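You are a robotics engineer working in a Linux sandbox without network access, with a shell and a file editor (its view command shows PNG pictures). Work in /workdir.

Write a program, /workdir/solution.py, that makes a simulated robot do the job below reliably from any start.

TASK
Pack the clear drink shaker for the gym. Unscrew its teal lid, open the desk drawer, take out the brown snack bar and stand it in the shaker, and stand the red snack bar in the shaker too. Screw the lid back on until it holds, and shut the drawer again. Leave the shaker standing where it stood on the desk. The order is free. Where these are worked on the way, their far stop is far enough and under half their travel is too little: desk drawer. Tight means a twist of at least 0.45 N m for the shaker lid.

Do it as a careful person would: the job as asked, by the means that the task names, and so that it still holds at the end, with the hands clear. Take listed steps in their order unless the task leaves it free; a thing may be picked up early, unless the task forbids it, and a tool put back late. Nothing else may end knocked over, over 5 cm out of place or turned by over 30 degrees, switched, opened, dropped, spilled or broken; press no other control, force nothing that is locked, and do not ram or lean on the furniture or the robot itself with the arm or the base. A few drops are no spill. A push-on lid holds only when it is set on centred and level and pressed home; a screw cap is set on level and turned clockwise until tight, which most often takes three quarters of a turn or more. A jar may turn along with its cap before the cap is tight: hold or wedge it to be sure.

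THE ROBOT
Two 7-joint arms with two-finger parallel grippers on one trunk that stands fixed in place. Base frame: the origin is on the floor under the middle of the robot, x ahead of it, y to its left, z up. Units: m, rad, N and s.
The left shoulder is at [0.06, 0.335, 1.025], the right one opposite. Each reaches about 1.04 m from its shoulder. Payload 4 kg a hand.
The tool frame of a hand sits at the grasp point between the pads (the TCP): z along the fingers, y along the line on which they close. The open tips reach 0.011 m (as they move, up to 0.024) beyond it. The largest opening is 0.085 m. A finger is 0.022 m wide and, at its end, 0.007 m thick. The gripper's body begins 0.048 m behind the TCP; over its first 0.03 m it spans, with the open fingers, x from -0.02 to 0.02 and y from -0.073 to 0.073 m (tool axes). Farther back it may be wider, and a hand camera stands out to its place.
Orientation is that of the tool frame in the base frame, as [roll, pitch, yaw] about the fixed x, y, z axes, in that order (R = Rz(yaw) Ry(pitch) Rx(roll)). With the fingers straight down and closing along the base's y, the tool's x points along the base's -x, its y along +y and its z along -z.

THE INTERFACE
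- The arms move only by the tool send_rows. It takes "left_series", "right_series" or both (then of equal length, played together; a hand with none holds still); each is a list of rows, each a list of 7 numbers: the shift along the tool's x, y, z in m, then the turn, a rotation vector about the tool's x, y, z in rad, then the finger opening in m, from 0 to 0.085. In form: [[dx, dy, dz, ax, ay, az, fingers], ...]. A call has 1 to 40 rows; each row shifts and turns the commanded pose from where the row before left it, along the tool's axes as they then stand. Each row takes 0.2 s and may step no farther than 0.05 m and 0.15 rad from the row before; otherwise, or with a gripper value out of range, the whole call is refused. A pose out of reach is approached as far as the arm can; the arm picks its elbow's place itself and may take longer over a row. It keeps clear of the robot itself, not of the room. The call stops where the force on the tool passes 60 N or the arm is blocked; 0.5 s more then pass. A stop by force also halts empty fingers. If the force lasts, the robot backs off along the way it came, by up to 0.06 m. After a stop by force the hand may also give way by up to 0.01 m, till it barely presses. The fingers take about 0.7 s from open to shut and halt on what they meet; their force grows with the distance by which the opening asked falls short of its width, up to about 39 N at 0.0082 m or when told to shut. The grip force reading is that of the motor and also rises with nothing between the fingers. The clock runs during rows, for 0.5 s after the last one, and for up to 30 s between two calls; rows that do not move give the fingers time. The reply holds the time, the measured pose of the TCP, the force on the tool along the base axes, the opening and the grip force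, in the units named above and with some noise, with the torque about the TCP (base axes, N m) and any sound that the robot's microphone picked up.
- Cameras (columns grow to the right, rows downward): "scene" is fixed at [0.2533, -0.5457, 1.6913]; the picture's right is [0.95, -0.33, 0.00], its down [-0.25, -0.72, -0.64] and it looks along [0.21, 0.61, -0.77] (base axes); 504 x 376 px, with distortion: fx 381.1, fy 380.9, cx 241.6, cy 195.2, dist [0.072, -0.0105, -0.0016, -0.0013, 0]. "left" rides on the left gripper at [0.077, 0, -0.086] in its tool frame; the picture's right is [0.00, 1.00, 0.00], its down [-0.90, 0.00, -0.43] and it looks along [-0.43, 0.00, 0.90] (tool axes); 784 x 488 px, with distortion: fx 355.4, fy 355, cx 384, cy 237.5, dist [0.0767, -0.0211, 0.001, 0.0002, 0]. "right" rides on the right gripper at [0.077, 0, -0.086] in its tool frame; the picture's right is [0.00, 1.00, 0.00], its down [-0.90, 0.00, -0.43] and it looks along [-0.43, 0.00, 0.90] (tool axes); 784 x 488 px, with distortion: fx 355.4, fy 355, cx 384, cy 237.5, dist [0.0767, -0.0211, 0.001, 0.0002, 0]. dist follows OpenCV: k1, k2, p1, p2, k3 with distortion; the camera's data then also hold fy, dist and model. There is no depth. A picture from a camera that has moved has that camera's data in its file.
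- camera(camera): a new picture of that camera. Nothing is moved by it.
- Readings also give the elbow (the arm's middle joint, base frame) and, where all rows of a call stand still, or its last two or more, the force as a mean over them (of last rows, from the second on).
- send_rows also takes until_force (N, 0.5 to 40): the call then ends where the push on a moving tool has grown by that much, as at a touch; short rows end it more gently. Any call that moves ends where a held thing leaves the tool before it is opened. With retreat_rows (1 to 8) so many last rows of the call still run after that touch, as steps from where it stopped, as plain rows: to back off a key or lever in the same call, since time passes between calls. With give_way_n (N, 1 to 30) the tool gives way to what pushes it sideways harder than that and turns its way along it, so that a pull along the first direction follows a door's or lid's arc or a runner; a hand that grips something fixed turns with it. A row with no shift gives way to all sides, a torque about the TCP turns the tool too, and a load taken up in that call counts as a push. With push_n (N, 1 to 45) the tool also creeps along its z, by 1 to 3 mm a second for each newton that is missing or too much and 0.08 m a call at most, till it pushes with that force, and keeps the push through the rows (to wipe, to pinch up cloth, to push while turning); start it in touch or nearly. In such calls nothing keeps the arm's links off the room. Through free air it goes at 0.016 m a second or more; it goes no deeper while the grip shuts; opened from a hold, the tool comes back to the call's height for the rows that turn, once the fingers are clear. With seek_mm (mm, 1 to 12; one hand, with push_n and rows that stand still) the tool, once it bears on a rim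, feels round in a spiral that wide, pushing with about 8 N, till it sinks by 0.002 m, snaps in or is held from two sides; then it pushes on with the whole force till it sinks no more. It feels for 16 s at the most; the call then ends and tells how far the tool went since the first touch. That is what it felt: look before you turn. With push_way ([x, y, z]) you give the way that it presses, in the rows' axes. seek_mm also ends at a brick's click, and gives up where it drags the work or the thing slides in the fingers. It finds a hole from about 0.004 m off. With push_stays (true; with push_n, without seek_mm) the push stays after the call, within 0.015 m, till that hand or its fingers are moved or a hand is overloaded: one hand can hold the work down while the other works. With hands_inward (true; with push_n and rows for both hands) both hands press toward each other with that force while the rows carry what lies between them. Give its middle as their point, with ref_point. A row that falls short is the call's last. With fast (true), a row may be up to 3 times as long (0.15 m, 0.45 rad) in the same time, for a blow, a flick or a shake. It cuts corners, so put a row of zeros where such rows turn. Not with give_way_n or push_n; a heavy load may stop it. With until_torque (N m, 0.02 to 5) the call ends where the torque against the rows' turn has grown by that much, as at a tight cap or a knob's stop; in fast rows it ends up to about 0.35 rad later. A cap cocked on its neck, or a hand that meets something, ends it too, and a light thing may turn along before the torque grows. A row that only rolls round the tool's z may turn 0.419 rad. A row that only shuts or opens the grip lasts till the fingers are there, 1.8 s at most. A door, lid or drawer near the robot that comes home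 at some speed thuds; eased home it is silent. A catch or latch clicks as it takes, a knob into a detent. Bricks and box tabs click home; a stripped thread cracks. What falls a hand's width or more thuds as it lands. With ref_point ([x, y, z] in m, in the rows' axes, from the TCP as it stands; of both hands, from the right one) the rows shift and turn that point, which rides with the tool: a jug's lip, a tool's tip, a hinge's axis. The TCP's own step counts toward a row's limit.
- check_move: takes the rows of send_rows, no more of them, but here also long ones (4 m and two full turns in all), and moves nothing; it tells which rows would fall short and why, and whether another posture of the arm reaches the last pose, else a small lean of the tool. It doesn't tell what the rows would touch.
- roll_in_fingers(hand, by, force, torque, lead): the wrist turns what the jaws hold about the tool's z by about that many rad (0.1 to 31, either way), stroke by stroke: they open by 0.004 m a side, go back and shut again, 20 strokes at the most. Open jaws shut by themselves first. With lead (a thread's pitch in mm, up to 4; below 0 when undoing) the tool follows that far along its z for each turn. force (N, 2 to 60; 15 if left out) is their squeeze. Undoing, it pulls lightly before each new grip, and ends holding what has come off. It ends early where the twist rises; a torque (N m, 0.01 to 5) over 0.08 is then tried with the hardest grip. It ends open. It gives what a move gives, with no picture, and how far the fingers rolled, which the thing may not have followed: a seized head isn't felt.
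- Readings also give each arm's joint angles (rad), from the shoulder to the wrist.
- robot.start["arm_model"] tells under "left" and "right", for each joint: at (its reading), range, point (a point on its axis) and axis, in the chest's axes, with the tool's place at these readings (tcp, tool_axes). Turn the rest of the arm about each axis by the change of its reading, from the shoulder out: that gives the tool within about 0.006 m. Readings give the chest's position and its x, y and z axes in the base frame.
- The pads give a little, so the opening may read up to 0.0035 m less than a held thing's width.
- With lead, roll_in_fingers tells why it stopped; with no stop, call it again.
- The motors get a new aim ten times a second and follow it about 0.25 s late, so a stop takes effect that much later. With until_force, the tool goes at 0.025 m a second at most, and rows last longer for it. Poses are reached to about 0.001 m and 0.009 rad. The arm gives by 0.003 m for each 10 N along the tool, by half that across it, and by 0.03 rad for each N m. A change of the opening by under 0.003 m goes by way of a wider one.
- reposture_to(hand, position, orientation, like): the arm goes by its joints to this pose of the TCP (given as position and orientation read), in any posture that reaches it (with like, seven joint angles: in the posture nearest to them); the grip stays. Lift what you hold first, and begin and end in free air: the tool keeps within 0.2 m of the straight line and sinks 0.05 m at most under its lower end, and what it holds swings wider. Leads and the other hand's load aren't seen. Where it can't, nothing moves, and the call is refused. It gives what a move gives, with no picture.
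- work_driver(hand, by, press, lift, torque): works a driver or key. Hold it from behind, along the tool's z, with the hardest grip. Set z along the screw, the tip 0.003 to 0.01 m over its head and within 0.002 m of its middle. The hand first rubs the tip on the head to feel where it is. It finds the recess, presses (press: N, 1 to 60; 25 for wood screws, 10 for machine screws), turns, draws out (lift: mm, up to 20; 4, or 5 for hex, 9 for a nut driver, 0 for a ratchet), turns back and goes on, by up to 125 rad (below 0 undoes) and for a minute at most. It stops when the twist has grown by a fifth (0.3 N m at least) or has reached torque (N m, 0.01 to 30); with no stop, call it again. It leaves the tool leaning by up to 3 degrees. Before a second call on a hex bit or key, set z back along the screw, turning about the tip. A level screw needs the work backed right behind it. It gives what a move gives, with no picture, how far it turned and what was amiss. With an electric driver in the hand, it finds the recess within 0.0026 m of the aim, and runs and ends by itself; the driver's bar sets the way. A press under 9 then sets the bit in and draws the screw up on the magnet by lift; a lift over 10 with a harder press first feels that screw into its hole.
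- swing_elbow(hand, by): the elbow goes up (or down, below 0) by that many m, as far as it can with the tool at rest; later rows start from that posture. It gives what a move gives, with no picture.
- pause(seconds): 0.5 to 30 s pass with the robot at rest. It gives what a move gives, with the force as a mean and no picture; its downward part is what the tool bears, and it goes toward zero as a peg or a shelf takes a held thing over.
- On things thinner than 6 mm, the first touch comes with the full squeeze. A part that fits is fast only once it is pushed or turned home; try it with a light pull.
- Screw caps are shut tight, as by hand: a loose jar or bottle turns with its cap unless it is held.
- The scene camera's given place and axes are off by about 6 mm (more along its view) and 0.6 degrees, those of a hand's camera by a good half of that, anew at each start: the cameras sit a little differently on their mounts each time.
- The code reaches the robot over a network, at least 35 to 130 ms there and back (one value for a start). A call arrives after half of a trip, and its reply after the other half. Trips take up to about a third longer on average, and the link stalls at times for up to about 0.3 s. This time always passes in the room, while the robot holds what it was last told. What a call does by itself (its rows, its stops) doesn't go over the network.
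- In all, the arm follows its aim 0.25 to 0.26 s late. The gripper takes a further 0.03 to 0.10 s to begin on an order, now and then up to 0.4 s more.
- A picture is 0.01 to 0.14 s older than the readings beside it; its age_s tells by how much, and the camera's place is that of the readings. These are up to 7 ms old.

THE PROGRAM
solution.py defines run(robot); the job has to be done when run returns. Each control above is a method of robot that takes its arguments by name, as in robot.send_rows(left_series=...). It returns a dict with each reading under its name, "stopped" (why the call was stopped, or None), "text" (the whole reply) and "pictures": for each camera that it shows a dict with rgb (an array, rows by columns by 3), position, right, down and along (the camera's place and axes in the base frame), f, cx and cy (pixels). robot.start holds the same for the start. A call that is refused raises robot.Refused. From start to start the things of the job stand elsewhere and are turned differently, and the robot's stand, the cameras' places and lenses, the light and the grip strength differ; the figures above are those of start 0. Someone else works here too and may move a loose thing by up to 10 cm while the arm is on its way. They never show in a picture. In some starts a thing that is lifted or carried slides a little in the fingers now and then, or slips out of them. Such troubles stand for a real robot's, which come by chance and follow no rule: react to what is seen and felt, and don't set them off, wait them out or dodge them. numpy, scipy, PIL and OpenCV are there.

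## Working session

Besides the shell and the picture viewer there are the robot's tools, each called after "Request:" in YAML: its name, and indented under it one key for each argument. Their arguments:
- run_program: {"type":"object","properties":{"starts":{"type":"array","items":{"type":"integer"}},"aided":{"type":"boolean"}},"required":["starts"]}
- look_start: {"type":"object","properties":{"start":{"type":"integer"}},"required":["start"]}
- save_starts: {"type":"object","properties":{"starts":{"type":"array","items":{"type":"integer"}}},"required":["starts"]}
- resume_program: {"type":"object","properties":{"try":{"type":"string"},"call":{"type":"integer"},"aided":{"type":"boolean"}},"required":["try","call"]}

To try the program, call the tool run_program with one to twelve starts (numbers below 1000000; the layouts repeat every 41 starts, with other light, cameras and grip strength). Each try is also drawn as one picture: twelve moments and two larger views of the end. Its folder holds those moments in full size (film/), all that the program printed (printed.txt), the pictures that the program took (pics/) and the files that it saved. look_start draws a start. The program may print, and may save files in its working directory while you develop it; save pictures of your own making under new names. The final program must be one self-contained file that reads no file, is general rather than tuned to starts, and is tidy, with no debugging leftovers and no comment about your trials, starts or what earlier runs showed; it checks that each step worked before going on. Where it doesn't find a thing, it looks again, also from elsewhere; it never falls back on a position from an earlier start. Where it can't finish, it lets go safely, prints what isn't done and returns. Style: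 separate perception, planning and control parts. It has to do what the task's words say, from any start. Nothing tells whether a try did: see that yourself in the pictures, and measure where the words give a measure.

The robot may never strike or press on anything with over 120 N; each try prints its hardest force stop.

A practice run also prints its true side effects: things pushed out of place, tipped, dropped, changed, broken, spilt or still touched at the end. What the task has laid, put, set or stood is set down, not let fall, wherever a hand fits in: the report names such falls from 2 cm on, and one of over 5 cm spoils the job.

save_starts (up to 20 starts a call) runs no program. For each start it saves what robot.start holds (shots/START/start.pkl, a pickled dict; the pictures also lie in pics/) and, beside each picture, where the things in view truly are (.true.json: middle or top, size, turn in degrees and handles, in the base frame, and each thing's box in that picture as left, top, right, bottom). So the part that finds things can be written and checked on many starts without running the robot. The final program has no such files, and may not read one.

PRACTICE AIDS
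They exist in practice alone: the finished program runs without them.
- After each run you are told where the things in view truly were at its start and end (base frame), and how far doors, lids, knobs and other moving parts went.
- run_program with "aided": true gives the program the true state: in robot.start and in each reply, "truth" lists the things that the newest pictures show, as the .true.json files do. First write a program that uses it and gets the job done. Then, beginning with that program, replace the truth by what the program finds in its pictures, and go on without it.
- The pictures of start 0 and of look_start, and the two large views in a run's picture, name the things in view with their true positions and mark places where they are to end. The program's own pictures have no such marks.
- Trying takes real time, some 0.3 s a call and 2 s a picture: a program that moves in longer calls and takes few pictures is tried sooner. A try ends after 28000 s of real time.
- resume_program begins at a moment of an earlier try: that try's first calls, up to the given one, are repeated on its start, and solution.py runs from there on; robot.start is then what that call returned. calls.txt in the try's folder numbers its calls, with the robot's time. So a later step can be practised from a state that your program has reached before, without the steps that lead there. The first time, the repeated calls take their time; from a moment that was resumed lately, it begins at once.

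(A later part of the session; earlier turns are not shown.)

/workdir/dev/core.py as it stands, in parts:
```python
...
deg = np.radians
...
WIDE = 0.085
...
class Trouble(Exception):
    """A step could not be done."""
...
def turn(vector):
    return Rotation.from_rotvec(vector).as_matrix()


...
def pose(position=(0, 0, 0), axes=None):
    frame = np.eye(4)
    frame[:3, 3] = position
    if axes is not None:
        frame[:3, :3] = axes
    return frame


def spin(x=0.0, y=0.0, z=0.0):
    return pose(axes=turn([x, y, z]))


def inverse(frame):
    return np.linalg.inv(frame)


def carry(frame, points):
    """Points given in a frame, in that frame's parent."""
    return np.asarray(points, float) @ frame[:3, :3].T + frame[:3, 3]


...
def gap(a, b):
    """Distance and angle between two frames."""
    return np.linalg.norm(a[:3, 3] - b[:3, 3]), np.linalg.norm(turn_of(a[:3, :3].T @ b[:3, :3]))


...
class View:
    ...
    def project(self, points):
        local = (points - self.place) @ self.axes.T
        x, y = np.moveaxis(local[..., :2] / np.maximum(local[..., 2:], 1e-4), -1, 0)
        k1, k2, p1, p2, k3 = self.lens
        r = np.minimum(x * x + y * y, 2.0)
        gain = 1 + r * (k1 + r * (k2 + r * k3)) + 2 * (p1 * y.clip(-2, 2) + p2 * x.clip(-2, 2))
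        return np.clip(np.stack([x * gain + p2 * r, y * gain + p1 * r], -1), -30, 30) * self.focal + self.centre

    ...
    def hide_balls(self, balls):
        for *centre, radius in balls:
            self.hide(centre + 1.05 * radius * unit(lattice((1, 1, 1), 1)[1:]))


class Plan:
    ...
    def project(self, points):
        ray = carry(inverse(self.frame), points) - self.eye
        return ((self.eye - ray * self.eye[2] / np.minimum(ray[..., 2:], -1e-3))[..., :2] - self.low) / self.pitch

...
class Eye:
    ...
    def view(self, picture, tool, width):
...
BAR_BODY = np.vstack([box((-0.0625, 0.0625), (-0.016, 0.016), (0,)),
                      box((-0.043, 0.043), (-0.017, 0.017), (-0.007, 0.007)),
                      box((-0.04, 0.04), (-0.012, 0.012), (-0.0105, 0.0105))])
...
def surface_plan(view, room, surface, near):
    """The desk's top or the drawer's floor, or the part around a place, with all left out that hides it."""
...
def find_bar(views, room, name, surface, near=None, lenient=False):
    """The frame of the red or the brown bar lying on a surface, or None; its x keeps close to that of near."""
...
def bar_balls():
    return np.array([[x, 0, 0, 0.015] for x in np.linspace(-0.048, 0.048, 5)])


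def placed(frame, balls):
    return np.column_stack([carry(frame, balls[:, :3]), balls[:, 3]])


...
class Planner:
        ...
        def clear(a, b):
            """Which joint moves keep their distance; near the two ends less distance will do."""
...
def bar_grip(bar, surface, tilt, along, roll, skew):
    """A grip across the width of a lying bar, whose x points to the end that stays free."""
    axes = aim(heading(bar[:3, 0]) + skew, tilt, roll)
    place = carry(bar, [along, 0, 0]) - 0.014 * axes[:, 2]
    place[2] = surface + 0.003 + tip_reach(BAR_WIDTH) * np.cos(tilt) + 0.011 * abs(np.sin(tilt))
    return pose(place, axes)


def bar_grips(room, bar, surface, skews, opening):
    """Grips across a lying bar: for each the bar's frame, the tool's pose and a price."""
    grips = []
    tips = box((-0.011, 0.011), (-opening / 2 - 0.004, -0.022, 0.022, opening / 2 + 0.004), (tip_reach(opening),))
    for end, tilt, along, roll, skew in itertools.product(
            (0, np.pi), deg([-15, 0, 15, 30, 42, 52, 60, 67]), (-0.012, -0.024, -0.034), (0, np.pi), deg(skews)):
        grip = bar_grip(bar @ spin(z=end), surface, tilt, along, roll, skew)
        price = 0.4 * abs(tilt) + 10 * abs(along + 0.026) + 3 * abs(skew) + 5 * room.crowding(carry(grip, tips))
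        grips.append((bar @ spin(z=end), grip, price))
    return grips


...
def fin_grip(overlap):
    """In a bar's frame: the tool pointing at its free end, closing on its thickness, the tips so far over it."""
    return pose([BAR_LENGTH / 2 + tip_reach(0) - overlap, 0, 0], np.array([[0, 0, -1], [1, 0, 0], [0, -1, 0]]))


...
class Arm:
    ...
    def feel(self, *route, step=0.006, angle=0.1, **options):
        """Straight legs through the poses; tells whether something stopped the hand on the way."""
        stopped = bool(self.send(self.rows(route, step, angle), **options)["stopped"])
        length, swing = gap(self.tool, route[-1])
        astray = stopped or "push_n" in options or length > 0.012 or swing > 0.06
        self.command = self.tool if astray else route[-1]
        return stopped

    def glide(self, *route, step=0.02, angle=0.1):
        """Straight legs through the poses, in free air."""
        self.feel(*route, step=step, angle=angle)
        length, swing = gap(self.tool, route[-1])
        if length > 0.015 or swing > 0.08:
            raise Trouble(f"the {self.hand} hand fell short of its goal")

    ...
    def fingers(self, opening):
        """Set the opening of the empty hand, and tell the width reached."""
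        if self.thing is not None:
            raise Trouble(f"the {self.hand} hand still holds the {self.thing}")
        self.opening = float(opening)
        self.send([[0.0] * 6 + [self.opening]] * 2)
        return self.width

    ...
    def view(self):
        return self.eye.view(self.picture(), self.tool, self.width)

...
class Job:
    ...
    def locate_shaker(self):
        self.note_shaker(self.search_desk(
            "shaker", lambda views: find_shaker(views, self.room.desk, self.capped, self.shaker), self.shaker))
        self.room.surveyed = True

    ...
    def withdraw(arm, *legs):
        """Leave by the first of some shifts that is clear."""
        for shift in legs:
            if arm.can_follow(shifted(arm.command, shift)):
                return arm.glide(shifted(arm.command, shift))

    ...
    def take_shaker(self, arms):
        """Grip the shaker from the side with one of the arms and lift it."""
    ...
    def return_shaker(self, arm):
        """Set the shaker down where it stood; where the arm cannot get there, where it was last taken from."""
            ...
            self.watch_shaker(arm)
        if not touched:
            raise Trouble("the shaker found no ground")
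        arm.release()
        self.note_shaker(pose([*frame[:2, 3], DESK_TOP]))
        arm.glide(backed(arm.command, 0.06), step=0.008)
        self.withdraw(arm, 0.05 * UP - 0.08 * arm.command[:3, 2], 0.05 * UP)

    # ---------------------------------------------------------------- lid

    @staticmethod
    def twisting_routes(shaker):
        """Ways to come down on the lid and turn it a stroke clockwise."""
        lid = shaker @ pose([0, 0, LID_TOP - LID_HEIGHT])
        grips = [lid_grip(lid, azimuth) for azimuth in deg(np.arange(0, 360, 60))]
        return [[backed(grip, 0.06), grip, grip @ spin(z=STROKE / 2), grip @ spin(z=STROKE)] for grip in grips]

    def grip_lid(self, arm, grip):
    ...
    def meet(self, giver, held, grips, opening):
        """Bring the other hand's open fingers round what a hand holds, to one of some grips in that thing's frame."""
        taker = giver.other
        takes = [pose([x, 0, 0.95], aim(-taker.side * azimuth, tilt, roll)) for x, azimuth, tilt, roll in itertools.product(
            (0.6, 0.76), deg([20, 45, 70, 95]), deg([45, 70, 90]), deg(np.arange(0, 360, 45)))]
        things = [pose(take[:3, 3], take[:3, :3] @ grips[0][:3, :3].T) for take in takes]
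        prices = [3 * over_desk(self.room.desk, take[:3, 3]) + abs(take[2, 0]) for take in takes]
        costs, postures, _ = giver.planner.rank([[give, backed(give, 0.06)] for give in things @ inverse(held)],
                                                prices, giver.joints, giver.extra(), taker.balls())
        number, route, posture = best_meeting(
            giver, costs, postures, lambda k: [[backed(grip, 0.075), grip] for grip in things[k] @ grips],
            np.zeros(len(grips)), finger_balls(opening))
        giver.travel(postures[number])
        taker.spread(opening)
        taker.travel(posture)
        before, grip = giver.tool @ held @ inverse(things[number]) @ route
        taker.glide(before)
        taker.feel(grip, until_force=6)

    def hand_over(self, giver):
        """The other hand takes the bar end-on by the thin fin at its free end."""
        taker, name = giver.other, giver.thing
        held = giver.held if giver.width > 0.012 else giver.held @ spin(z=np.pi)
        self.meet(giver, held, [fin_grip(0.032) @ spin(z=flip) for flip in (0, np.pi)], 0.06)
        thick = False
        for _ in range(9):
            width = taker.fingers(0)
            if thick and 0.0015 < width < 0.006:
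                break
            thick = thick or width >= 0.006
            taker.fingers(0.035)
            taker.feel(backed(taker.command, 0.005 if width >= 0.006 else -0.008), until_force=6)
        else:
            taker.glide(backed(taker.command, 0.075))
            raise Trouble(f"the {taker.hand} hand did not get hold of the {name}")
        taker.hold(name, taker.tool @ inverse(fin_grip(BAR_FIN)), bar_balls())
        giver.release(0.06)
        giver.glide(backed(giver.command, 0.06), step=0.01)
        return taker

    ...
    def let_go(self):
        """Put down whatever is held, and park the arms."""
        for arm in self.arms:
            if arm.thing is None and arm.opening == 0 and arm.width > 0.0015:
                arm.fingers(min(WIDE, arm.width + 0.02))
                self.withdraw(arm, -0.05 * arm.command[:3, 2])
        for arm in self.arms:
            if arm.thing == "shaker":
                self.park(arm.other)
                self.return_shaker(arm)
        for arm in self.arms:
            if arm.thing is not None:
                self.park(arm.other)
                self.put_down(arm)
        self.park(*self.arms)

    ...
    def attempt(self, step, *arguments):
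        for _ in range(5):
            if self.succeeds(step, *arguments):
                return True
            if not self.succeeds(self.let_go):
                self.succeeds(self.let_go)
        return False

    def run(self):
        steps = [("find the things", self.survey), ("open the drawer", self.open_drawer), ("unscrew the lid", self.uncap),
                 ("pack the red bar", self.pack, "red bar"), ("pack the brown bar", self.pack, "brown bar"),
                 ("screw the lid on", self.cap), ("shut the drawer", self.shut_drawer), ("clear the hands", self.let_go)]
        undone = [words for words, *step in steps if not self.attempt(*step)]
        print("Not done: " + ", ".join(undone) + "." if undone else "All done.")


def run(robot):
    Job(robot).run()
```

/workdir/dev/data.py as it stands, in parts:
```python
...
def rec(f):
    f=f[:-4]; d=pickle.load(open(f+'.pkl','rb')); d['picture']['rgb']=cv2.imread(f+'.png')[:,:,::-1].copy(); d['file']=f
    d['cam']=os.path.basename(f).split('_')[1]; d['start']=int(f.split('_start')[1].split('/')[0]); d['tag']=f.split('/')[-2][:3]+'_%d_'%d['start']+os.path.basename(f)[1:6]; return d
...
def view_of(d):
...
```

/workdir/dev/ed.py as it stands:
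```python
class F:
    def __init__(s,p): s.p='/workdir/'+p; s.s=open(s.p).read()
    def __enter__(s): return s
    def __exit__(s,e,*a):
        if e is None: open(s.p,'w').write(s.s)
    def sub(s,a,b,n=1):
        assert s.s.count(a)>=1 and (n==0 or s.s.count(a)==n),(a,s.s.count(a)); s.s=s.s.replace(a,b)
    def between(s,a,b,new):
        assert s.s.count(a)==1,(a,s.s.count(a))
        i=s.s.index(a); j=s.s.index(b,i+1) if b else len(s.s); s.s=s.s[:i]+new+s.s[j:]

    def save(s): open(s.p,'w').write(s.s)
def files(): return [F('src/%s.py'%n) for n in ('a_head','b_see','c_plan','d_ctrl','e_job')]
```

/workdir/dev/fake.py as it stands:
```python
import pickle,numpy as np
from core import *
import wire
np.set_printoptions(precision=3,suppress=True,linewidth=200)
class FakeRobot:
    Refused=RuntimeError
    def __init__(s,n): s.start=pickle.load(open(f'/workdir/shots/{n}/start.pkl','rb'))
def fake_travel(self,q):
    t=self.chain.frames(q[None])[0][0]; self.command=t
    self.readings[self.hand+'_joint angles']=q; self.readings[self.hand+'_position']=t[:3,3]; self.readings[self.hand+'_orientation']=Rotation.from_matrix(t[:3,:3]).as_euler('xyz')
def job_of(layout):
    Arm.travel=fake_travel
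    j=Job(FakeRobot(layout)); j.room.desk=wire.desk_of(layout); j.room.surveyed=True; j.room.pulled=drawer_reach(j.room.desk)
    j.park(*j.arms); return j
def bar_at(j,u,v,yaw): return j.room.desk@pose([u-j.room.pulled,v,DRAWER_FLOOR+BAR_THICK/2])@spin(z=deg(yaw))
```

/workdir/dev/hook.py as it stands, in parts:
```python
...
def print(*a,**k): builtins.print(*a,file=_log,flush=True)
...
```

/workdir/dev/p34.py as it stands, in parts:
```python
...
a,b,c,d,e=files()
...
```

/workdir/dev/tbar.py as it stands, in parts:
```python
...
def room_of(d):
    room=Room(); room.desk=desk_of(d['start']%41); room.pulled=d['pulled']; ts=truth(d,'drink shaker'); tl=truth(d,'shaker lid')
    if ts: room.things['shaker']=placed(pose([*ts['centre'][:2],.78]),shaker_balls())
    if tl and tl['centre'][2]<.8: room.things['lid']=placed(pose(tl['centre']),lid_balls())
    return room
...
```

```bash
cd /workdir; dev/sm 036 150 | grep -v '!! from' | uniq | head -70; grep -h -E 'STROKE' runs/036*/log.txt | tr '\n' ' '; grep -c HOVER runs/036*/log.txt; sed -n '/== pack brown/,/Trouble: the brown/p' runs/035_start35/log.txt | cut -c1-140 | head -50
```

```text
## 036_start10
203   see find_bar take_bar/locate_bar (-346.4 24.9 -182.5) 41 deg ERR [1.81 1.72] 
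   cpu 13 s take_bar/drag_bar
249   see find_bar take_bar/locate_bar (-344.6 34.4 -182.5) 43 deg ERR [1.72 1.69] 
   cpu 15 s take_bar/drag_bar
   cpu 11 s take_bar/drag_bar
   cpu 8 s take_bar/drag_bar
All done.
## 036_start12
117    MOVED snack bar (9.0 1.0 1.0) since 116 r send_rows pack/take_bar hand at 0.04
160    SLID l red bar (4.5 -1.3 2.9) tilt 38 pack/present F [ 0.   0.1 -0.4] [-0.3  0.  -1.8]
269    SLID l brown bar (-2.8 -0.7 5.8) tilt 30 pack F [-0.9  0.7 -0.2] [0.7 0.2 0.4]
285    SLID r shaker (-46.2 0.4 11.7) tilt 59 pack/present F [ 0.3  0.1 -1.7] [-0.6  0.1 -0.3]
286    SLID l brown bar (-2.7 -0.6 10.3) tilt 33 pack/present F [-1.  -1.  -0.7] [ 0.9 -0.3 -0.9]
288    SLID l brown bar (-1.9 2.2 13.6) tilt 38 pack/present F [-0.1  0.5 -0.5] [ 0.3  0.4 -1.5]
All done.
## 036_start16
All done.
## 036_start20
119   see find_bar take_bar/locate_bar (20.5 -42.1 0.5) -90 deg ERR [1.32 1.28] 
All done.
## 036_start30
142    SLID r red bar (4.3 1.7 0.2) tilt 125 pack F [-0.2  1.3  0. ] [ 0.7 -0.7 -0.6]
143    SLID r red bar (7.6 1.2 4.2) tilt 145 pack F [-0.3  1.1 -1. ] [0.1 0.2 0.9]
260    SLID r brown bar (4.5 1.2 0.9) tilt 122 pack F [-0.8  1.3 -1.3] [-0.9 -0.2  0. ]
276    SLID l shaker (-44.9 -1.1 1.2) tilt 59 pack/present F [-0.1  0.2 -1.5] [-0.1  0.  -0.8]
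288    MOVED drink shaker (-4.0 1.0 0.0) since 287 l send_rows present/return_shaker hand at 0.07
300    SLID r brown bar (4.4 1.8 3.9) tilt 145 pack/present F [ 0.3  0.7 -0.3] [-1.3  0.4 -1.5]
All done.
## 036_start33
59    SLID l shaker (-9.6 0.1 -0.3) tilt 0 uncap/present F [ 0.   0.5 -0.5] [-1.   0.1  0.2]
123 !! lift_bar/withdraw the red bar left the right hand | 
Trouble: the red bar left the right hand.
Trouble: the right arm was stopped on its way.
201    SLID l shaker (-22.1 0.1 -0.6) tilt 58 pack/present F [ 0.5  0.  -0.2] [ 0.2 -0.4  0.1]
223    SLID l shaker (-39.9 -0.1 -0.7) tilt 58 pack/present F [ 0.1  0.4 -0.6] [ 0.5 -0.3 -0.9]
232   see shaker_in_fingers return_shaker/watch_shaker (-5.5 0.9 4.1) ERR [0.89 0.41] False
   cpu 7 s take_bar/drag_bar
310 !! lift_bar/withdraw the brown bar left the right hand | 
Trouble: the brown bar left the right hand.
Trouble: the right arm was stopped on its way.
391    SLID l shaker (-2.8 0.2 -1.1) tilt 58 pack/present F [ 0.   0.  -1.5] [-0.4 -0.1 -0.3]
441    SLID l shaker (-5.8 -0.3 0.2) tilt 2 put_lid_on/present F [-0.1 -0.7 -1.9] [ 0.1 -0.4 -0.5]
444 !! put_lid_on/present reposture_to was refused: it found no way there; nothing moved | 
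447 !! put_lid_on/present reposture_to was refused: it found no way there; nothing moved | 
All done.
   STROKE 2.30 False    STROKE 2.13 True    STROKE 2.30 False    STROKE 2.13 True    STROKE 2.31 False    STROKE 2.14 True    STROKE 2.30 False    STROKE 2.15 True    STROKE 2.30 False    STROKE 2.12 True    STROKE 2.30 False    STROKE 2.19 True runs/036_start10/log.txt:1
runs/036_start12/log.txt:1
runs/036_start16/log.txt:1
runs/036_start20/log.txt:1
runs/036_start30/log.txt:1
runs/036_start33/log.txt:1
== pack brown bar call 194 t 410.4
197   see find_bar take_bar/locate_bar (-1.3 -2.3 0.5) 0 deg [2.88 1.24] 
205   see find_bar take_bar/close_in (-7.5 -3.9 0.5) 3 deg ERR [2.4  1.63] 
207   see find_bar take_bar/close_in (-11.2 -3.7 0.5) 4 deg ERR [2.37 1.7 ] 
210 r pack/take_bar (669.5 29.1 672.9) F [-0.2  0.3 -0.7] Mz 0.02 w 33.2 
211    held r brown bar (-9.7 -0.3 8.4) tilt 0 take_bar/lift_bar F [-0.6  0.6 -1.5] [0.3 0.  0.5]
213    SLID r brown bar (-4.2 -0.2 12.8) tilt 10 lift_bar/withdraw F [-0.2  0.4 -1.4] [ 0.2  0.  -0.3]
214    SLID r brown bar (3.1 -0.3 17.5) tilt 22 lift_bar/withdraw F [ 0.4 -0.7 -0.9] [-0.3  0.9 -0.3]
222 l hand_over/meet (607.6 70.6 973.1) F [0.4 0.  0.3] Mz 0.01 w 60.3 row 12 (left): F
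223 l pack/hand_over (607.6 70.8 973.2) F [0.9 0.7 0.2] Mz -0.01 w 0.1 
225    SLID r brown bar (5.3 0.5 18.9) tilt 6 pack/hand_over F [-0.1  0.8 -1.3] [-0.1  0.3 -0.2]
226 l pack/hand_over (608.0 62.7 970.4) F [-0.9  0.6 -0.6] Mz 0.01 w 0.0 
229 l pack/hand_over (606.1 54.8 968.2) F [ 0.2 -0.3 -0.2] Mz 0.01 w 0.0 
230    SLID r brown bar (8.7 0.5 19.4) tilt 10 pack/hand_over F [-0.9  0.5 -1.1] [0.1 0.2 0.5]
231    SLID r brown bar (11.1 0.5 20.8) tilt 14 pack/hand_over F [-0.3  0.  -0.6] [-0.8  1.2  0.6]
232 l pack/hand_over (605.8 46.8 965.1) F [-0.3 -0.2  0.1] Mz -0.01 w 0.2 
235 l pack/hand_over (604.8 39.4 961.9) F [-0.5 -0.3 -0.3] Mz 0.03 w 0.0 
237    SLID r brown bar (16.7 0.2 20.7) tilt 22 pack/hand_over F [-0.9 -1.3 -1.6] [-0.4  1.2  0.5]
238 l pack/hand_over (604.3 33.7 958.8) F [ 0.1  0.1 -0.4] Mz 0.03 w 0.0 
240    SLID r brown bar (20.0 0.2 21.2) tilt 26 pack/hand_over F [-0.2 -1.4 -1.4] [0.4 1.4 0.8]
241 l pack/hand_over (604.4 25.3 958.1) F [ 0.   0.3 -0.1] Mz 0.02 w 0.0 
243    SLID r brown bar (27.2 0.8 20.7) tilt 36 pack/hand_over F [-0.1 -1.1 -0.7] [1.2 1.1 0.1]
244 l pack/hand_over (603.0 17.8 953.8) F [-0.5  0.5 -0.3] Mz -0.01 w 0.0 
246    SLID r brown bar (34.8 0.0 19.5) tilt 46 pack/hand_over F [-0.6 -3.  -1.6] [ 0.4  1.8 -0.1]
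247 l pack/hand_over (601.9 10.3 950.8) F [ 0.3 -0.1 -0.2] Mz -0.01 w 0.0 
249    SLID r brown bar (43.5 -0.5 14.9) tilt 60 pack/hand_over F [ 0.3 -2.6 -1.3] [1.4 3.7 0. ]
Trouble: the left hand did not get hold of the brown bar.
   !! from right [ 0.12  1.11 -0.    0.88 -0.82  0.94 -1.7 ] to [ 0.14  1.13 -0.    0.84 -0.79  0.87 -1.77] other 0.575 room 0.057 z [0.86 0
253 !! let_go/put_down the brown bar left the right hand | stopped (right hand): the held thing left the tool; the commanded pose is now the
Trouble: the brown bar left the right hand.
```

```bash
cd /workdir && grep -B3 -A4 'was stopped on its way' runs/036_start33/log.txt | cut -c1-220; sed -n '124,128p' runs/036_start33/calls.txt | cut -c1-420; cat dev/tbar.py; cat dev/e26.py | head -5
```

```text
123 !! lift_bar/withdraw the red bar left the right hand | 
Trouble: the red bar left the right hand.
124 r let_go (881.1 -93.3 867.8) F [ 0.   1.1 -1. ] Mz 0.01 w 0.2 stopped (right): the held thing left the tool; the commanded pose is n
Trouble: the right arm was stopped on its way.
129   see find_bar take_bar/locate_bar (-7.7 -4.5 0.5) 4 deg [1.89 1.74] 
134   see find_bar take_bar/close_in (0.1 0.4 0.5) 0 deg [3.28 2.1 ] 
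136   see find_bar take_bar/close_in (1.4 0.4 0.5) -0 deg [3.28 2.1 ] 
139 r pack/take_bar (862.9 -90.4 806.5) F [-0.4 -0.2  1.1] Mz 0.04 w 33.6 
--
310 !! lift_bar/withdraw the brown bar left the right hand | 
Trouble: the brown bar left the right hand.
311 r let_go (552.6 -97.9 776.0) F [-0.5 -0.8  0.7] Mz -0.04 w 0.0 stopped (right): the held thing left the tool; the commanded pose is n
Trouble: the right arm was stopped on its way.
317   see find_bar take_bar/locate_bar (9.9 0.2 0.5) -0 deg [2.99 1.53] 
324   see find_bar take_bar/close_in (-2.2 -1.3 0.5) 0 deg [3.07 1.73] 
326   see find_bar take_bar/close_in (0.4 -1.0 0.5) 0 deg [3.02 1.86] 
329 r pack/take_bar (562.9 -116.5 670.8) F [-0.1  0.   1. ] Mz -0.01 w 33.6 
124 264.5 s reposture_to
125 267.3 s reposture_to
126 269.8 s reposture_to
127 271.3 s send_rows
128 271.4 s camera
from data import *
from wire import desk_of
def room_of(d):
    room=Room(); room.desk=desk_of(d['start']%41); room.pulled=d['pulled']; ts=truth(d,'drink shaker'); tl=truth(d,'shaker lid')
    if ts: room.things['shaker']=placed(pose([*ts['centre'][:2],.78]),shaker_balls())
    if tl and tl['centre'][2]<.8: room.things['lid']=placed(pose(tl['centre']),lid_balls())
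    return room
if __name__=='__main__':
  name,pat=sys.argv[1:3]; runs=sys.argv[3] if len(sys.argv)>3 else '0[1-9]*'; sf=.78 if name!='brown' else .646; name=name.replace('desk',''); rows=[]; ims=[]
  for f in files(pat,runs):
    d=rec(f)
    if d['cam']=='scene' or sf<.7 and d['pulled']<.1: continue
    t=truth(d,'snack bar',lambda t:abs(t['centre'][2]-sf-.01)<.01); v=view_of(d); v.hide_balls(d['other']); room=room_of(d)
    if t and sf>.7 and (name=='brown')!=('red bar' in d['packed']): continue
    T=t and pose(t['centre'],turn([0,0,deg(t['yaw'])])); near=T@pose([.006,.004,0]) if t and 'close_in' in f else None
    if 'close_in' in f and (t is None or np.linalg.norm(T[:3,3]-d['tool'][:3,3])>.13): continue
    b=find_bar([v],room,name+' bar',sf,near); o=LOG['bar']; p=surface_plan(v,room,sf,near); vis=0
    if t: c=p.covered(carry(T,BAR_BODY)); vis=(c*p.clear).sum()/max(1,c.sum())
    o=[x for x in o if (x[3]<.2)==(name=='red')]; good=[x for x in o if t and np.linalg.norm(x[1][:3,3]-T[:3,3])<.07]; bad=[x for x in o if not any(x is g for g in good)]
    g=max(good,key=lambda x:x[0],default=None); w=max(bad,key=lambda x:x[0],default=None)
    E=inverse(T)@g[1] if g else None
    r=[vis,g[0] if g else 0,g[2] if g else 0,g[3] if g else 0,*(E[:2,3]*1000 if g else(0,0)),np.degrees(wrap(heading(E[:3,0]),np.pi)) if g else 0,w[0] if w else 0,w[2] if w else 0,w[3] if w else 0]; rows.append(r)
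    lim=(8,4,5) if near is not None else (25,20,20)
    if vis>.7 and (r[1]<(1.4 if name=='red' else 2.0) or (np.abs(r[4:7])>lim).any()) or r[7]>1.5:
        print(d['tag'],np.round(r,2)); im=(p.rgb*(.5+.5*p.clear[...,None])).astype(np.uint8).copy()
        for x in o: cv2.polylines(im,[cv2.convexHull(p.project(carry(x[1],BAR_BODY)).astype(np.int32))],True,(0,255,255),1)
        rel=(red_relief if name=='red' else brown_relief)(p); ims.append(np.hstack([im,np.dstack([rel*220]*3)]))
  r=np.array(rows); m=r[r[:,0]>.7]; print(len(r),len(m),'score',np.percentile(m[:,1],[0,10,50]).round(2),'hue',np.percentile(m[:,3],[0,50,100]).round(2),'err sd',m[:,4:7].std(0).round(1),'false',np.percentile(r[:,7],[50,90,100]).round(2))
  if ims: save(ims[:12],3 if len(ims)>4 else 2)
from fake import *
import glob,sys
for run in sys.argv[1:]:
    L=int(run.split('start')[1])%41; D=wire.desk_of(L); last=None; print(run)
    for f in sorted(glob.glob(f'../runs/{run}/v*.pkl')):
```

```bash
cd /workdir/dev && cat > e30.py <<'E'
from tbar import *
ims=[]
for tag in sys.argv[1:]:
    r,k,n=tag.split('_'); d=rec(glob.glob(f'/workdir/runs/{r}_start{k}/v{n}_*.png')[0]); v=view_of(d); v.hide_balls(d['other']); room=room_of(d)
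    t=min([t for t in d['truth'] if t['name']=='snack bar'],key=lambda t:np.linalg.norm(t['centre']-d['tool'][:3,3])); sf=.646 if t['centre'][2]<.7 else .78
    name='brown bar' if 'red bar' in d['packed'] else 'red bar'; T=pose(t['centre'],turn([0,0,deg(t['yaw'])]))
    b=find_bar([v],room,name,sf,T,True); p=surface_plan(v,room,sf,T); rel=(red_relief if name[0]=='r' else brown_relief)(p)
    im=(p.rgb*(.5+.5*p.clear[...,None])).astype(np.uint8).copy(); im=np.hstack([im[60:210,60:210],np.dstack([rel*220]*3)[60:210,60:210].clip(0,255).astype(np.uint8)]); im=cv2.resize(im,None,fx=2,fy=2)
    for F,c in((T,(0,255,0)),(b,(0,255,255))):
        for o in(0,300):
            for q in cv2.convexHull((2*(p.project(carry(F,BAR_BODY))-60)+[o,0]).astype(np.int32))[:,0]: cv2.circle(im,tuple(q.tolist()),2,c,-1)
    raw=cv2.resize(d['picture']['rgb'],None,fx=300/488,fy=300/488); ims.append(np.hstack([raw,im])); print(tag,(inverse(T)@b)[:2,3]*1000)
save(ims,1)
E
python e30.py 035_35_117 035_35_207 035_36_206 035_38_200
```

```text
035_35_117 [ 4.8748 -0.2091]
035_35_207 [6.8001 5.2341]
035_36_206 [-8.9409  0.7735]
035_38_200 [14.0161  9.1631]
```

View /workdir/pics/m.png

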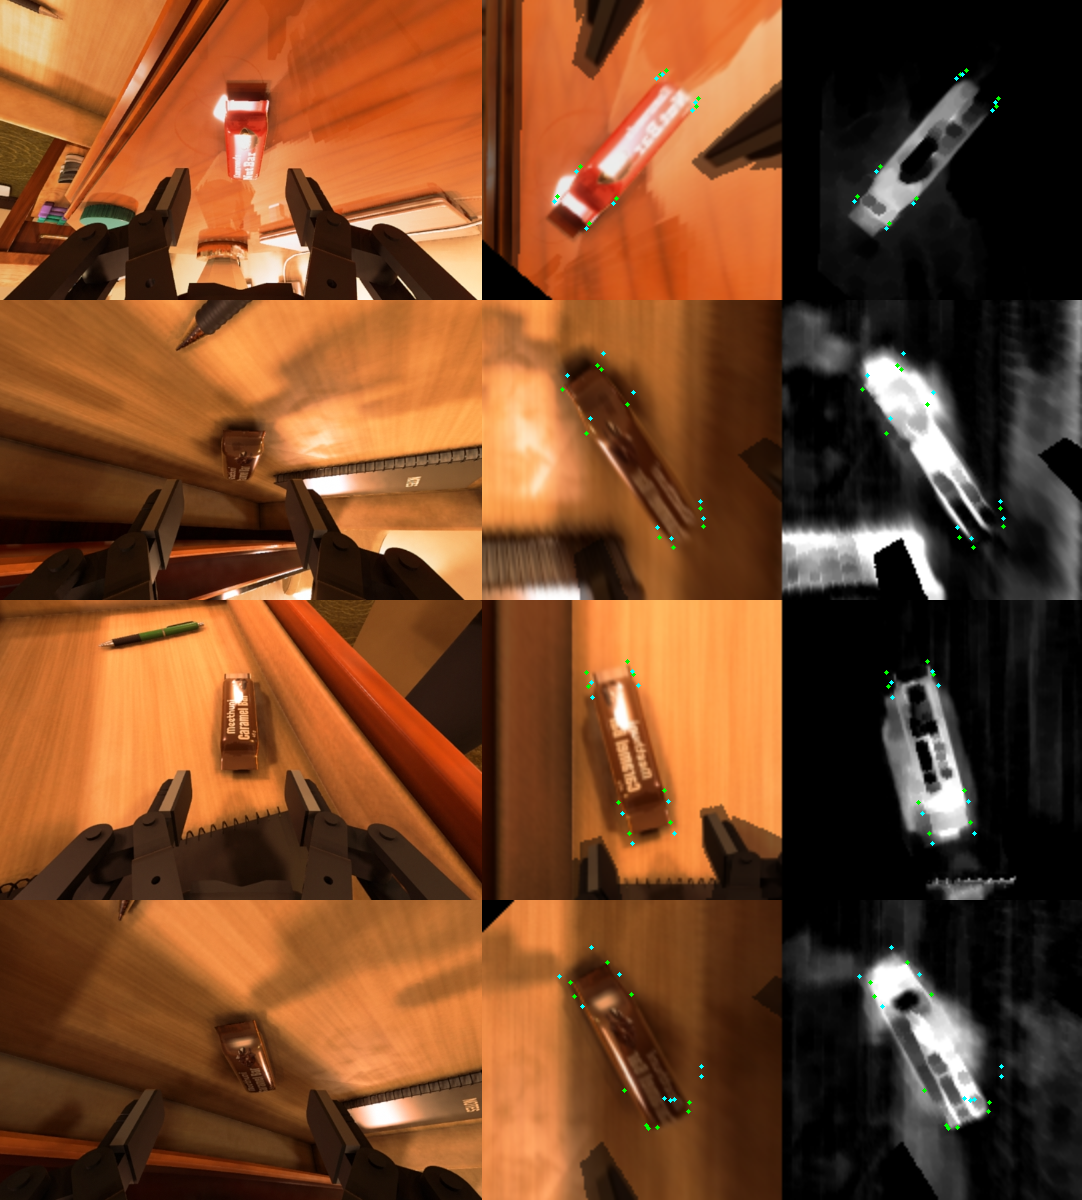

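```bash
cd /workdir && grep -E 'MOVED' runs/0*/log.txt | awk -F'[()]' '{split($2,a," "); if (a[1]*a[1]+a[2]*a[2]>400) print}' | cut -c1-150; ls runs/036_start12 | grep -v '^v'; grep -h 'left the' runs/0*/log.txt | grep '!!' | awk '{print $3,$5,$6}' | sort | uniq -c
```

```text
runs/018_start15/log.txt:252    MOVED snack bar (14.0 23.0 0.0) since 251 l send_rows take_bar/close_in hand at 0.10
runs/018_start16/log.txt:148    MOVED snack bar (-2.0 -50.0 0.0) since 147 l send_rows take_bar/close_in hand at 0.10
runs/018_start16/log.txt:150    MOVED snack bar (-1.0 -37.0 0.0) since 149 l send_rows pack/take_bar hand at 0.17
runs/026_start26/log.txt:189    MOVED snack bar (11.0 -49.0 0.0) since 188 l send_rows take_bar/close_in hand at 0.11
runs/026_start33/log.txt:120    MOVED snack bar (-41.0 -69.0 0.0) since 119 r send_rows take_bar/close_in hand at 0.12
calls.txt
film
film.png
log.txt
pics
printed.txt
solution.py
      1 let_go/put_down brown bar
      1 let_go/put_down lid left
      4 lift_bar/withdraw brown bar
      2 lift_bar/withdraw red bar
      1 pack/hand_over brown bar
      2 take_bar/lift_bar red bar
```

```bash
cd /workdir/dev && python - <<'E'
from ed import *
a,b,c,d,e=files()
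c.sub("(-0.012, -0.024, -0.034), (0, np.pi)","(-0.01, -0.021, -0.032), (0, np.pi)")
c.sub("10 * abs(along + 0.026)","20 * abs(along + 0.01)")
e.sub('''            if arm.thing is None and arm.opening == 0 and arm.width > 0.0015:
                arm.fingers(min(WIDE, arm.width + 0.02))
                self.withdraw(arm, -0.05 * arm.command[:3, 2])
''','''            if arm.thing is None and arm.opening == 0:
                empty = arm.width < 0.0015
                arm.fingers(min(WIDE, arm.width + 0.02))
                if not empty:
                    self.withdraw(arm, -0.05 * arm.command[:3, 2])
''')
e.sub('''        taker.glide(before)
        taker.feel(grip, until_force=6)
''','''        taker.glide(before)
        taker.view()
        taker.feel(grip, until_force=6)
''')
e.sub("for flip in (0, np.pi)], 0.06)","for flip in (0, np.pi)], 0.08)")
e.save()
E
cd .. && ./build && cd dev && sed -n 1,60p tcover.py; wc -l fake.py wire.py
```

```text
from fake import *
import sys,time
def chain(j,bar,name='brown bar'):
    out=[]
    for k in range(5):
        j.note_bar(name,bar); surface=DRAWER_FLOOR if bar[2,3]<.75 else DESK_TOP
        for skews,opening in (((0,),0.058),((18,-18,34,-34),0.08)):
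            grips=bar_grips(j.room,bar,surface,skews,opening)
            routes=[[backed(g,0.13 if bar[2,3]<.75 else .08),backed(g,0.06),g] for _,g,_ in grips]
            ch=best_route(j.arms,routes,[p for *_,p in grips],opening,(name,),0.003)
            if ch: return out+['grip%d %s %.1f'%(len(skews),ch[0].hand[0],grips[ch[1]][2])]
        for m,(i,s) in itertools.product((-.001,-.008),enumerate(drag_shifts(j.room,name,bar)[:8])):
            r,p=drag_routes(j.room.desk,bar,s); ch=best_route(j.arms,r,p,0.0,(name,),m)
            if ch: break
        else: return out+['FAIL']
        out.append('drag%d#%d%s t%.0f'%(m*1000,i,(1000*s@j.room.desk[:3,:2]).round().astype(int),np.degrees(np.arccos(-r[ch[1]][1][2,2])))); bar=shifted(bar,s)
    return out+['FAIL5']
def pen(j,u): return carry(j.room.desk,[(u-j.room.pulled+t*.985,-.139+t*.174,.6565) for t in np.linspace(-.07,.07,20)])
def book(j): return carry(j.room.desk,[(u-j.room.pulled,v,.6565) for u in np.linspace(-.095,.115,20) for v in (.066,.1,.14,.18,.216)])
if sys.argv[1]=='known':
  for L,b,pu in ((30,(.155,-.052,81),.026),(30,(.2,-.098,83),.026),(10,(.129,-.188,-126),-.02),(33,(-.1,-.133,-80),.095),(20,(.069,-.134,90),-.046),(20,(.176,-.145,103),-.046),(39,(.191,-.216,71),0),(34,(.201,-.189,88),0)):
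    j=job_of(L); j.room.pulled={10:.2216,20:.2436}.get(L,.3); j.room.clutter=np.vstack([pen(j,pu),book(j)]); t=time.time()
    print(L,b,chain(j,bar_at(j,*b)),'%.0f s'%(time.time()-t),flush=True)
else:
  rng=np.random.default_rng(int(sys.argv[1]))
  for n in range(int(sys.argv[2])):
    L=rng.integers(40); j=job_of(L); j.room.pulled={10:.2216,20:.2436}.get(L,.3); j.room.clutter=book(j)
    while True:
        b=(round(rng.uniform(-.115,.21),3),round(rng.uniform(-.28,.04),3),rng.integers(180)); B=bar_at(j,*b)
        P=carry(inverse(j.room.desk)@B,BAR_BODY); u=P[:,0]+j.room.pulled
        if u.min()>-.129 and u.max()<.23 and P[:,1].min()>-.297 and P[:,1].max()<.06 and (abs(b[0]-.03)>.09 or b[1]<-.22): break
    t=time.time(); print(L,b[0],b[1],b[2],chain(j,B),'%.0f s'%(time.time()-t),flush=True)
  15 fake.py
  22 wire.py
  37 total
```

```bash
cd /workdir/dev && cat fake.py; cat > tmeet.py <<'E'
from fake import *
import sys,time
class Ok(Exception): pass
def ok(*a): raise Ok
for L in map(int,sys.argv[1:]):
  for g in (0,1):
    out=[]
    for tilt,roll,skew in [(t,r,0) for t in (-15,0,30,67) for r in (0,np.pi)]+[(0,0,34),(52,np.pi,-34),(15,0,-18)]:
        j=job_of(L); j.room.pulled={10:.2216,20:.2436}.get(L,.3); a=j.arms[g]
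        bar=pose([0,0,.0105]); grip=bar_grip(bar,0,deg(tilt),-.01,roll,deg(skew)); a.held=inverse(grip)@bar; a.load=placed(a.held,bar_balls()); a.readings[a.hand+'_width']=.033; a.travel=ok
        try: j.meet(a,a.held,[fin_grip(.032)@spin(z=f) for f in (0,np.pi)],.08)
        except Ok: out.append('.')
        except Trouble: out.append(str((tilt,round(roll),skew)))
    print(L,g,*out,flush=True)
E
time (python tmeet.py 0 & python tmeet.py 20; wait)
```

```text
import pickle,numpy as np
from core import *
import wire
np.set_printoptions(precision=3,suppress=True,linewidth=200)
class FakeRobot:
    Refused=RuntimeError
    def __init__(s,n): s.start=pickle.load(open(f'/workdir/shots/{n}/start.pkl','rb'))
def fake_travel(self,q):
    t=self.chain.frames(q[None])[0][0]; self.command=t
    self.readings[self.hand+'_joint angles']=q; self.readings[self.hand+'_position']=t[:3,3]; self.readings[self.hand+'_orientation']=Rotation.from_matrix(t[:3,:3]).as_euler('xyz')
def job_of(layout):
    Arm.travel=fake_travel
    j=Job(FakeRobot(layout)); j.room.desk=wire.desk_of(layout); j.room.surveyed=True; j.room.pulled=drawer_reach(j.room.desk)
    j.park(*j.arms); return j
def bar_at(j,u,v,yaw): return j.room.desk@pose([u-j.room.pulled,v,DRAWER_FLOOR+BAR_THICK/2])@spin(z=deg(yaw))
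20 0 (-15, 0, 0) . . . . . . . . . .
0 0 (-15, 0, 0) . . . . . . . . . .
20 1 (-15, 0, 0) . . . . . . . . . .
0 1 (-15, 0, 0) . . . . . . . . . .
real	0m39.825s
user	1m7.485s
sys	0m9.647s
```

```bash
cd /workdir/dev && python - <<'E'
from ed import *
a,b,c,d,e=files()
c.sub("deg([-15, 0, 15, 30, 42, 52, 60, 67])","deg([0, 15, 30, 42, 52, 60, 67])")
c.save()
E
cd .. && ./build && cd dev && (timeout 500 python tcover.py 1 40 > /tmp/c1 & timeout 500 python tcover.py 2 40 > /tmp/c2; wait); cat /tmp/c1 /tmp/c2 | wc -l; grep -h FAIL /tmp/c1 /tmp/c2; grep -c drag /tmp/c1 /tmp/c2
```

```text
80
20 0.176 -0.145 103 ['FAIL'] 16 s
10 0.146 -0.016 80 ['FAIL'] 24 s
/tmp/c1:14
/tmp/c2:13
```

```bash
cd /workdir/dev && python - <<'E'
from ed import *
a,b,c,d,e=files()
e.sub('''    # ---------------------------------------------------------------- lid
''','''    def check_shaker(self):
        """See that the shaker stands where it stood, and set it there anew where it seems not to."""
        self.locate_shaker()
        if self.home is not None and gap(self.shaker, self.home)[0] > 0.03:
            self.return_shaker(self.take_shaker(self.arms))
            if gap(self.shaker, self.home)[0] > 0.03:
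                raise Trouble("the shaker stands off its place")

    # ---------------------------------------------------------------- lid
''')
e.between('    def run(self):','def run(robot)','''    def run(self):
        steps = [("open the drawer", self.open_drawer), ("unscrew the lid", self.uncap),
                 ("pack the red bar", self.pack, "red bar"), ("pack the brown bar", self.pack, "brown bar"),
                 ("screw the lid on", self.cap), ("shut the drawer", self.shut_drawer),
                 ("leave the shaker in its place", self.check_shaker), ("clear the hands", self.let_go)]
        self.attempt(self.survey)
        undone = [words for words, *step in steps if self.shaker is None or not self.attempt(*step)]
        print("Not done: " + ", ".join(undone) + "." if undone else "All done.")


''')
e.save()
E
cd .. && ./build
```

```text
(no output)
```

Request:
run_program:
  starts: [101,102,103,104,105,106,107,108,109,110]
  aided: true

```text
start 101: the program ran to its end; ended at 991 s after 480 calls; force stops 0; side effects: none; picture: runs/037_start101/film.png
truly, at the start (base frame, m): drink shaker middle [0.872, 0.232, 0.864], turned -62.0 degrees; desk drawer middle [0.845, 0.109, 0.661], slid to 0.0 (shut 0.0, open 0.3); snack bar middle [0.827, 0.067, 0.79], turned -98.0 degrees
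truly, at the end (base frame, m): drink shaker middle [0.877, 0.228, 0.864], turned -78.0 degrees; desk drawer middle [0.845, 0.109, 0.661], slid to 0.0 (shut 0.0, open 0.3); snack bar middle [0.88, 0.215, 0.843], turned -77.0 degrees; snack bar middle [0.874, 0.236, 0.844], turned 103.0 degrees
truly, parts that move: desk drawer slides from 0 (shut) to 300 (open) mm: 0 at the start, 0 to 300 on the way, 0 at the end; laptop lid turns from 0 (shut) to 125 (open) degrees: -0 at the start, -0 to -0 on the way, -0 at the end; desk lamp switch slides from 0 (shut) to 4 (open) mm: -0 at the start, -0 to -0 on the way, -0 at the end

start 102: the program ran to its end; ended at 1136 s after 541 calls; force stops 0; side effects: none; picture: runs/037_start102/film.png
truly, at the start (base frame, m): drink shaker middle [0.506, 0.764, 0.864], turned 84.0 degrees; desk drawer middle [0.591, 0.604, 0.661], slid to 0.0 (shut 0.0, open 0.3); snack bar middle [0.7, 0.697, 0.79], turned 133.0 degrees; shaker lid middle [0.506, 0.764, 0.941], turned 84.0 degrees
truly, at the end (base frame, m): drink shaker middle [0.517, 0.767, 0.864], turned 82.0 degrees; desk drawer middle [0.591, 0.604, 0.661], slid to 0.0 (shut 0.0, open 0.3); snack bar middle [0.533, 0.774, 0.846], turned 81.0 degrees; snack bar middle [0.518, 0.754, 0.845], turned -99.0 degrees; shaker lid middle [0.517, 0.767, 0.942], turned 50.0 degrees
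truly, parts that move: desk drawer slides from 0 (shut) to 300 (open) mm: 0 at the start, 0 to 245.6 on the way, 0 at the end; laptop lid turns from 0 (shut) to 125 (open) degrees: -0 at the start, -0 to -0 on the way, -0 at the end; desk lamp switch slides from 0 (shut) to 4 (open) mm: -0 at the start, -0 to -0 on the way, -0 at the end

start 103: the program ran to its end; ended at 834 s after 408 calls; force stops 0; side effects: none; picture: runs/037_start103/film.png
truly, at the start (base frame, m): drink shaker middle [0.902, 0.203, 0.864], turned -143.0 degrees; desk drawer middle [0.745, 0.109, 0.661], slid to 0.0 (shut 0.0, open 0.3); snack bar middle [0.795, -0.013, 0.79], turned 118.0 degrees
truly, at the end (base frame, m): drink shaker middle [0.908, 0.201, 0.864], turned -142.0 degrees; desk drawer middle [0.745, 0.109, 0.661], slid to 0.0 (shut 0.0, open 0.3); snack bar middle [0.892, 0.209, 0.846], turned -89.0 degrees; snack bar middle [0.905, 0.189, 0.845], turned -79.0 degrees
truly, parts that move: desk drawer slides from 0 (shut) to 300 (open) mm: 0 at the start, 0 to 300 on the way, 0 at the end; laptop lid turns from 0 (shut) to 125 (open) degrees: -0 at the start, -0 to -0 on the way, -0 at the end; desk lamp switch slides from 0 (shut) to 4 (open) mm: -0 at the start, -0 to -0 on the way, -0 at the end

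start 104: the program ran to its end; ended at 813 s after 396 calls; force stops 0; side effects: none; picture: runs/037_start104/film.png
truly, at the start (base frame, m): drink shaker middle [0.729, 0.191, 0.864], turned -175.0 degrees; desk drawer middle [0.845, 0.109, 0.661], slid to 0.0 (shut 0.0, open 0.3); snack bar middle [0.939, 0.111, 0.79], turned 148.0 degrees
truly, at the end (base frame, m): drink shaker middle [0.726, 0.19, 0.864], turned -178.0 degrees; desk drawer middle [0.845, 0.109, 0.661], slid to 0.0 (shut 0.0, open 0.3); snack bar middle [0.736, 0.199, 0.843], turned 38.0 degrees; snack bar middle [0.719, 0.184, 0.844], turned -142.0 degrees
truly, parts that move: desk drawer slides from 0 (shut) to 300 (open) mm: 0 at the start, 0 to 300 on the way, 0 at the end; laptop lid turns from 0 (shut) to 125 (open) degrees: -0 at the start, -0 to -0 on the way, -0 at the end

start 105: the program ran to its end; ended at 874 s after 411 calls; force stops 0; side effects: none; picture: runs/037_start105/film.png
truly, at the start (base frame, m): drink shaker middle [0.852, 0.231, 0.864], turned 82.0 degrees; desk drawer middle [0.795, -0.041, 0.661], slid to 0.0 (shut 0.0, open 0.3); snack bar middle [0.928, -0.184, 0.79], turned 59.0 degrees
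truly, at the end (base frame, m): drink shaker middle [0.855, 0.227, 0.864], turned 70.0 degrees; desk drawer middle [0.795, -0.041, 0.661], slid to 0.0 (shut 0.0, open 0.3); snack bar middle [0.861, 0.216, 0.843], turned -64.0 degrees; snack bar middle [0.851, 0.235, 0.843], turned -65.0 degrees
truly, parts that move: desk drawer slides from 0 (shut) to 300 (open) mm: 0 at the start, 0 to 300 on the way, 0 at the end; desk lamp switch slides from 0 (shut) to 4 (open) mm: -0 at the start, -0 to -0 on the way, -0 at the end; laptop lid turns from 0 (shut) to 125 (open) degrees: -0 at the start, -0 to -0 on the way, -0 at the end

start 106: the program ran to its end; ended at 829 s after 383 calls; force stops 0; side effects: none; picture: runs/037_start106/film.png
truly, at the start (base frame, m): drink shaker middle [0.852, 0.344, 0.864], turned 70.0 degrees; desk drawer middle [0.945, 0.109, 0.661], slid to 0.0 (shut 0.0, open 0.3); snack bar middle [0.831, -0.01, 0.79], turned 99.0 degrees
truly, at the end (base frame, m): drink shaker middle [0.855, 0.342, 0.864], turned 68.0 degrees; desk drawer middle [0.945, 0.109, 0.661], slid to 0.0 (shut 0.0, open 0.3); snack bar middle [0.861, 0.353, 0.844], turned -113.0 degrees; snack bar middle [0.852, 0.334, 0.845], turned -115.0 degrees
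truly, parts that move: desk drawer slides from 0 (shut) to 300 (open) mm: 0 at the start, 0 to 300 on the way, 0 at the end; desk lamp switch slides from 0 (shut) to 4 (open) mm: -0 at the start, -0 to -0 on the way, -0 at the end; laptop lid turns from 0 (shut) to 125 (open) degrees: -0 at the start, -0 to -0 on the way, -0 at the end

start 107: the program ran to its end; ended at 782 s after 366 calls; force stops 0; side effects: none; picture: runs/037_start107/film.png
truly, at the start (base frame, m): drink shaker middle [0.791, 0.27, 0.864], turned 176.0 degrees; desk drawer middle [0.895, 0.059, 0.661], slid to 0.0 (shut 0.0, open 0.3); snack bar middle [0.802, -0.25, 0.79], turned 59.0 degrees; shaker lid middle [0.791, 0.27, 0.941], turned 176.0 degrees
truly, at the end (base frame, m): drink shaker middle [0.795, 0.269, 0.864], turned 175.0 degrees; desk drawer middle [0.895, 0.059, 0.661], slid to -0.0 (shut 0.0, open 0.3); snack bar middle [0.798, 0.256, 0.843], turned -69.0 degrees; snack bar middle [0.793, 0.277, 0.843], turned -68.0 degrees
truly, parts that move: desk drawer slides from 0 (shut) to 300 (open) mm: 0 at the start, 0 to 300 on the way, -0 at the end; laptop lid turns from 0 (shut) to 125 (open) degrees: -0 at the start, -0 to -0 on the way, -0 at the end; desk lamp switch slides from 0 (shut) to 4 (open) mm: -0 at the start, -0 to -0 on the way, -0 at the end

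start 108: the program ran to its end; ended at 864 s after 422 calls; force stops 0; side effects: none; picture: runs/037_start108/film.png
truly, at the start (base frame, m): drink shaker middle [0.888, 0.156, 0.864], turned -7.0 degrees; desk drawer middle [0.945, 0.059, 0.661], slid to 0.0 (shut 0.0, open 0.3); snack bar middle [0.854, 0.013, 0.79], turned -155.0 degrees
truly, at the end (base frame, m): drink shaker middle [0.896, 0.152, 0.864], turned -19.0 degrees; desk drawer middle [0.945, 0.059, 0.661], slid to 0.0 (shut 0.0, open 0.3); snack bar middle [0.882, 0.141, 0.847], turned -78.0 degrees; snack bar middle [0.89, 0.164, 0.845], turned 105.0 degrees
truly, parts that move: desk drawer slides from 0 (shut) to 300 (open) mm: 0 at the start, 0 to 300 on the way, 0 at the end; laptop lid turns from 0 (shut) to 125 (open) degrees: -0 at the start, -0 to -0 on the way, -0 at the end; desk lamp switch slides from 0 (shut) to 4 (open) mm: -0 at the start, -0 to -0 on the way, -0 at the end

start 109: the program ran to its end; ended at 934 s after 444 calls; force stops 0; side effects: none; picture: runs/037_start109/film.png
truly, at the start (base frame, m): drink shaker middle [0.911, 0.006, 0.864], turned 122.0 degrees; desk drawer middle [0.895, 0.009, 0.661], slid to 0.0 (shut 0.0, open 0.3); snack bar middle [0.813, -0.145, 0.79], turned -82.0 degrees
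truly, at the end (base frame, m): drink shaker middle [0.907, -0.001, 0.864], turned 117.0 degrees; desk drawer middle [0.895, 0.009, 0.661], slid to 0.0 (shut 0.0, open 0.3); snack bar middle [0.916, 0.006, 0.843], turned 56.0 degrees; snack bar middle [0.9, -0.01, 0.843], turned 60.0 degrees
truly, parts that move: desk drawer slides from 0 (shut) to 300 (open) mm: 0 at the start, 0 to 300 on the way, 0 at the end; laptop lid turns from 0 (shut) to 125 (open) degrees: -0 at the start, -0 to -0 on the way, -0 at the end

start 110: the program ran to its end; ended at 836 s after 407 calls; force stops 0; side effects: none; picture: runs/037_start110/film.png
truly, at the start (base frame, m): drink shaker middle [0.838, 0.215, 0.864], turned -51.0 degrees; desk drawer middle [0.845, 0.009, 0.661], slid to 0.0 (shut 0.0, open 0.3); snack bar middle [0.758, 0.082, 0.79], turned 131.0 degrees
truly, at the end (base frame, m): drink shaker middle [0.847, 0.215, 0.864], turned -52.0 degrees; desk drawer middle [0.845, 0.009, 0.661], slid to 0.0 (shut 0.0, open 0.3); snack bar middle [0.832, 0.224, 0.847], turned 90.0 degrees; snack bar middle [0.846, 0.204, 0.845], turned -85.0 degrees
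truly, parts that move: desk drawer slides from 0 (shut) to 300 (open) mm: 0 at the start, 0 to 300 on the way, 0 at the end; desk lamp switch slides from 0 (shut) to 4 (open) mm: -0 at the start, -0 to -0 on the way, -0 at the end; laptop lid turns from 0 (shut) to 125 (open) degrees: -0 at the start, -0 to -0 on the way, -0 at the end
```

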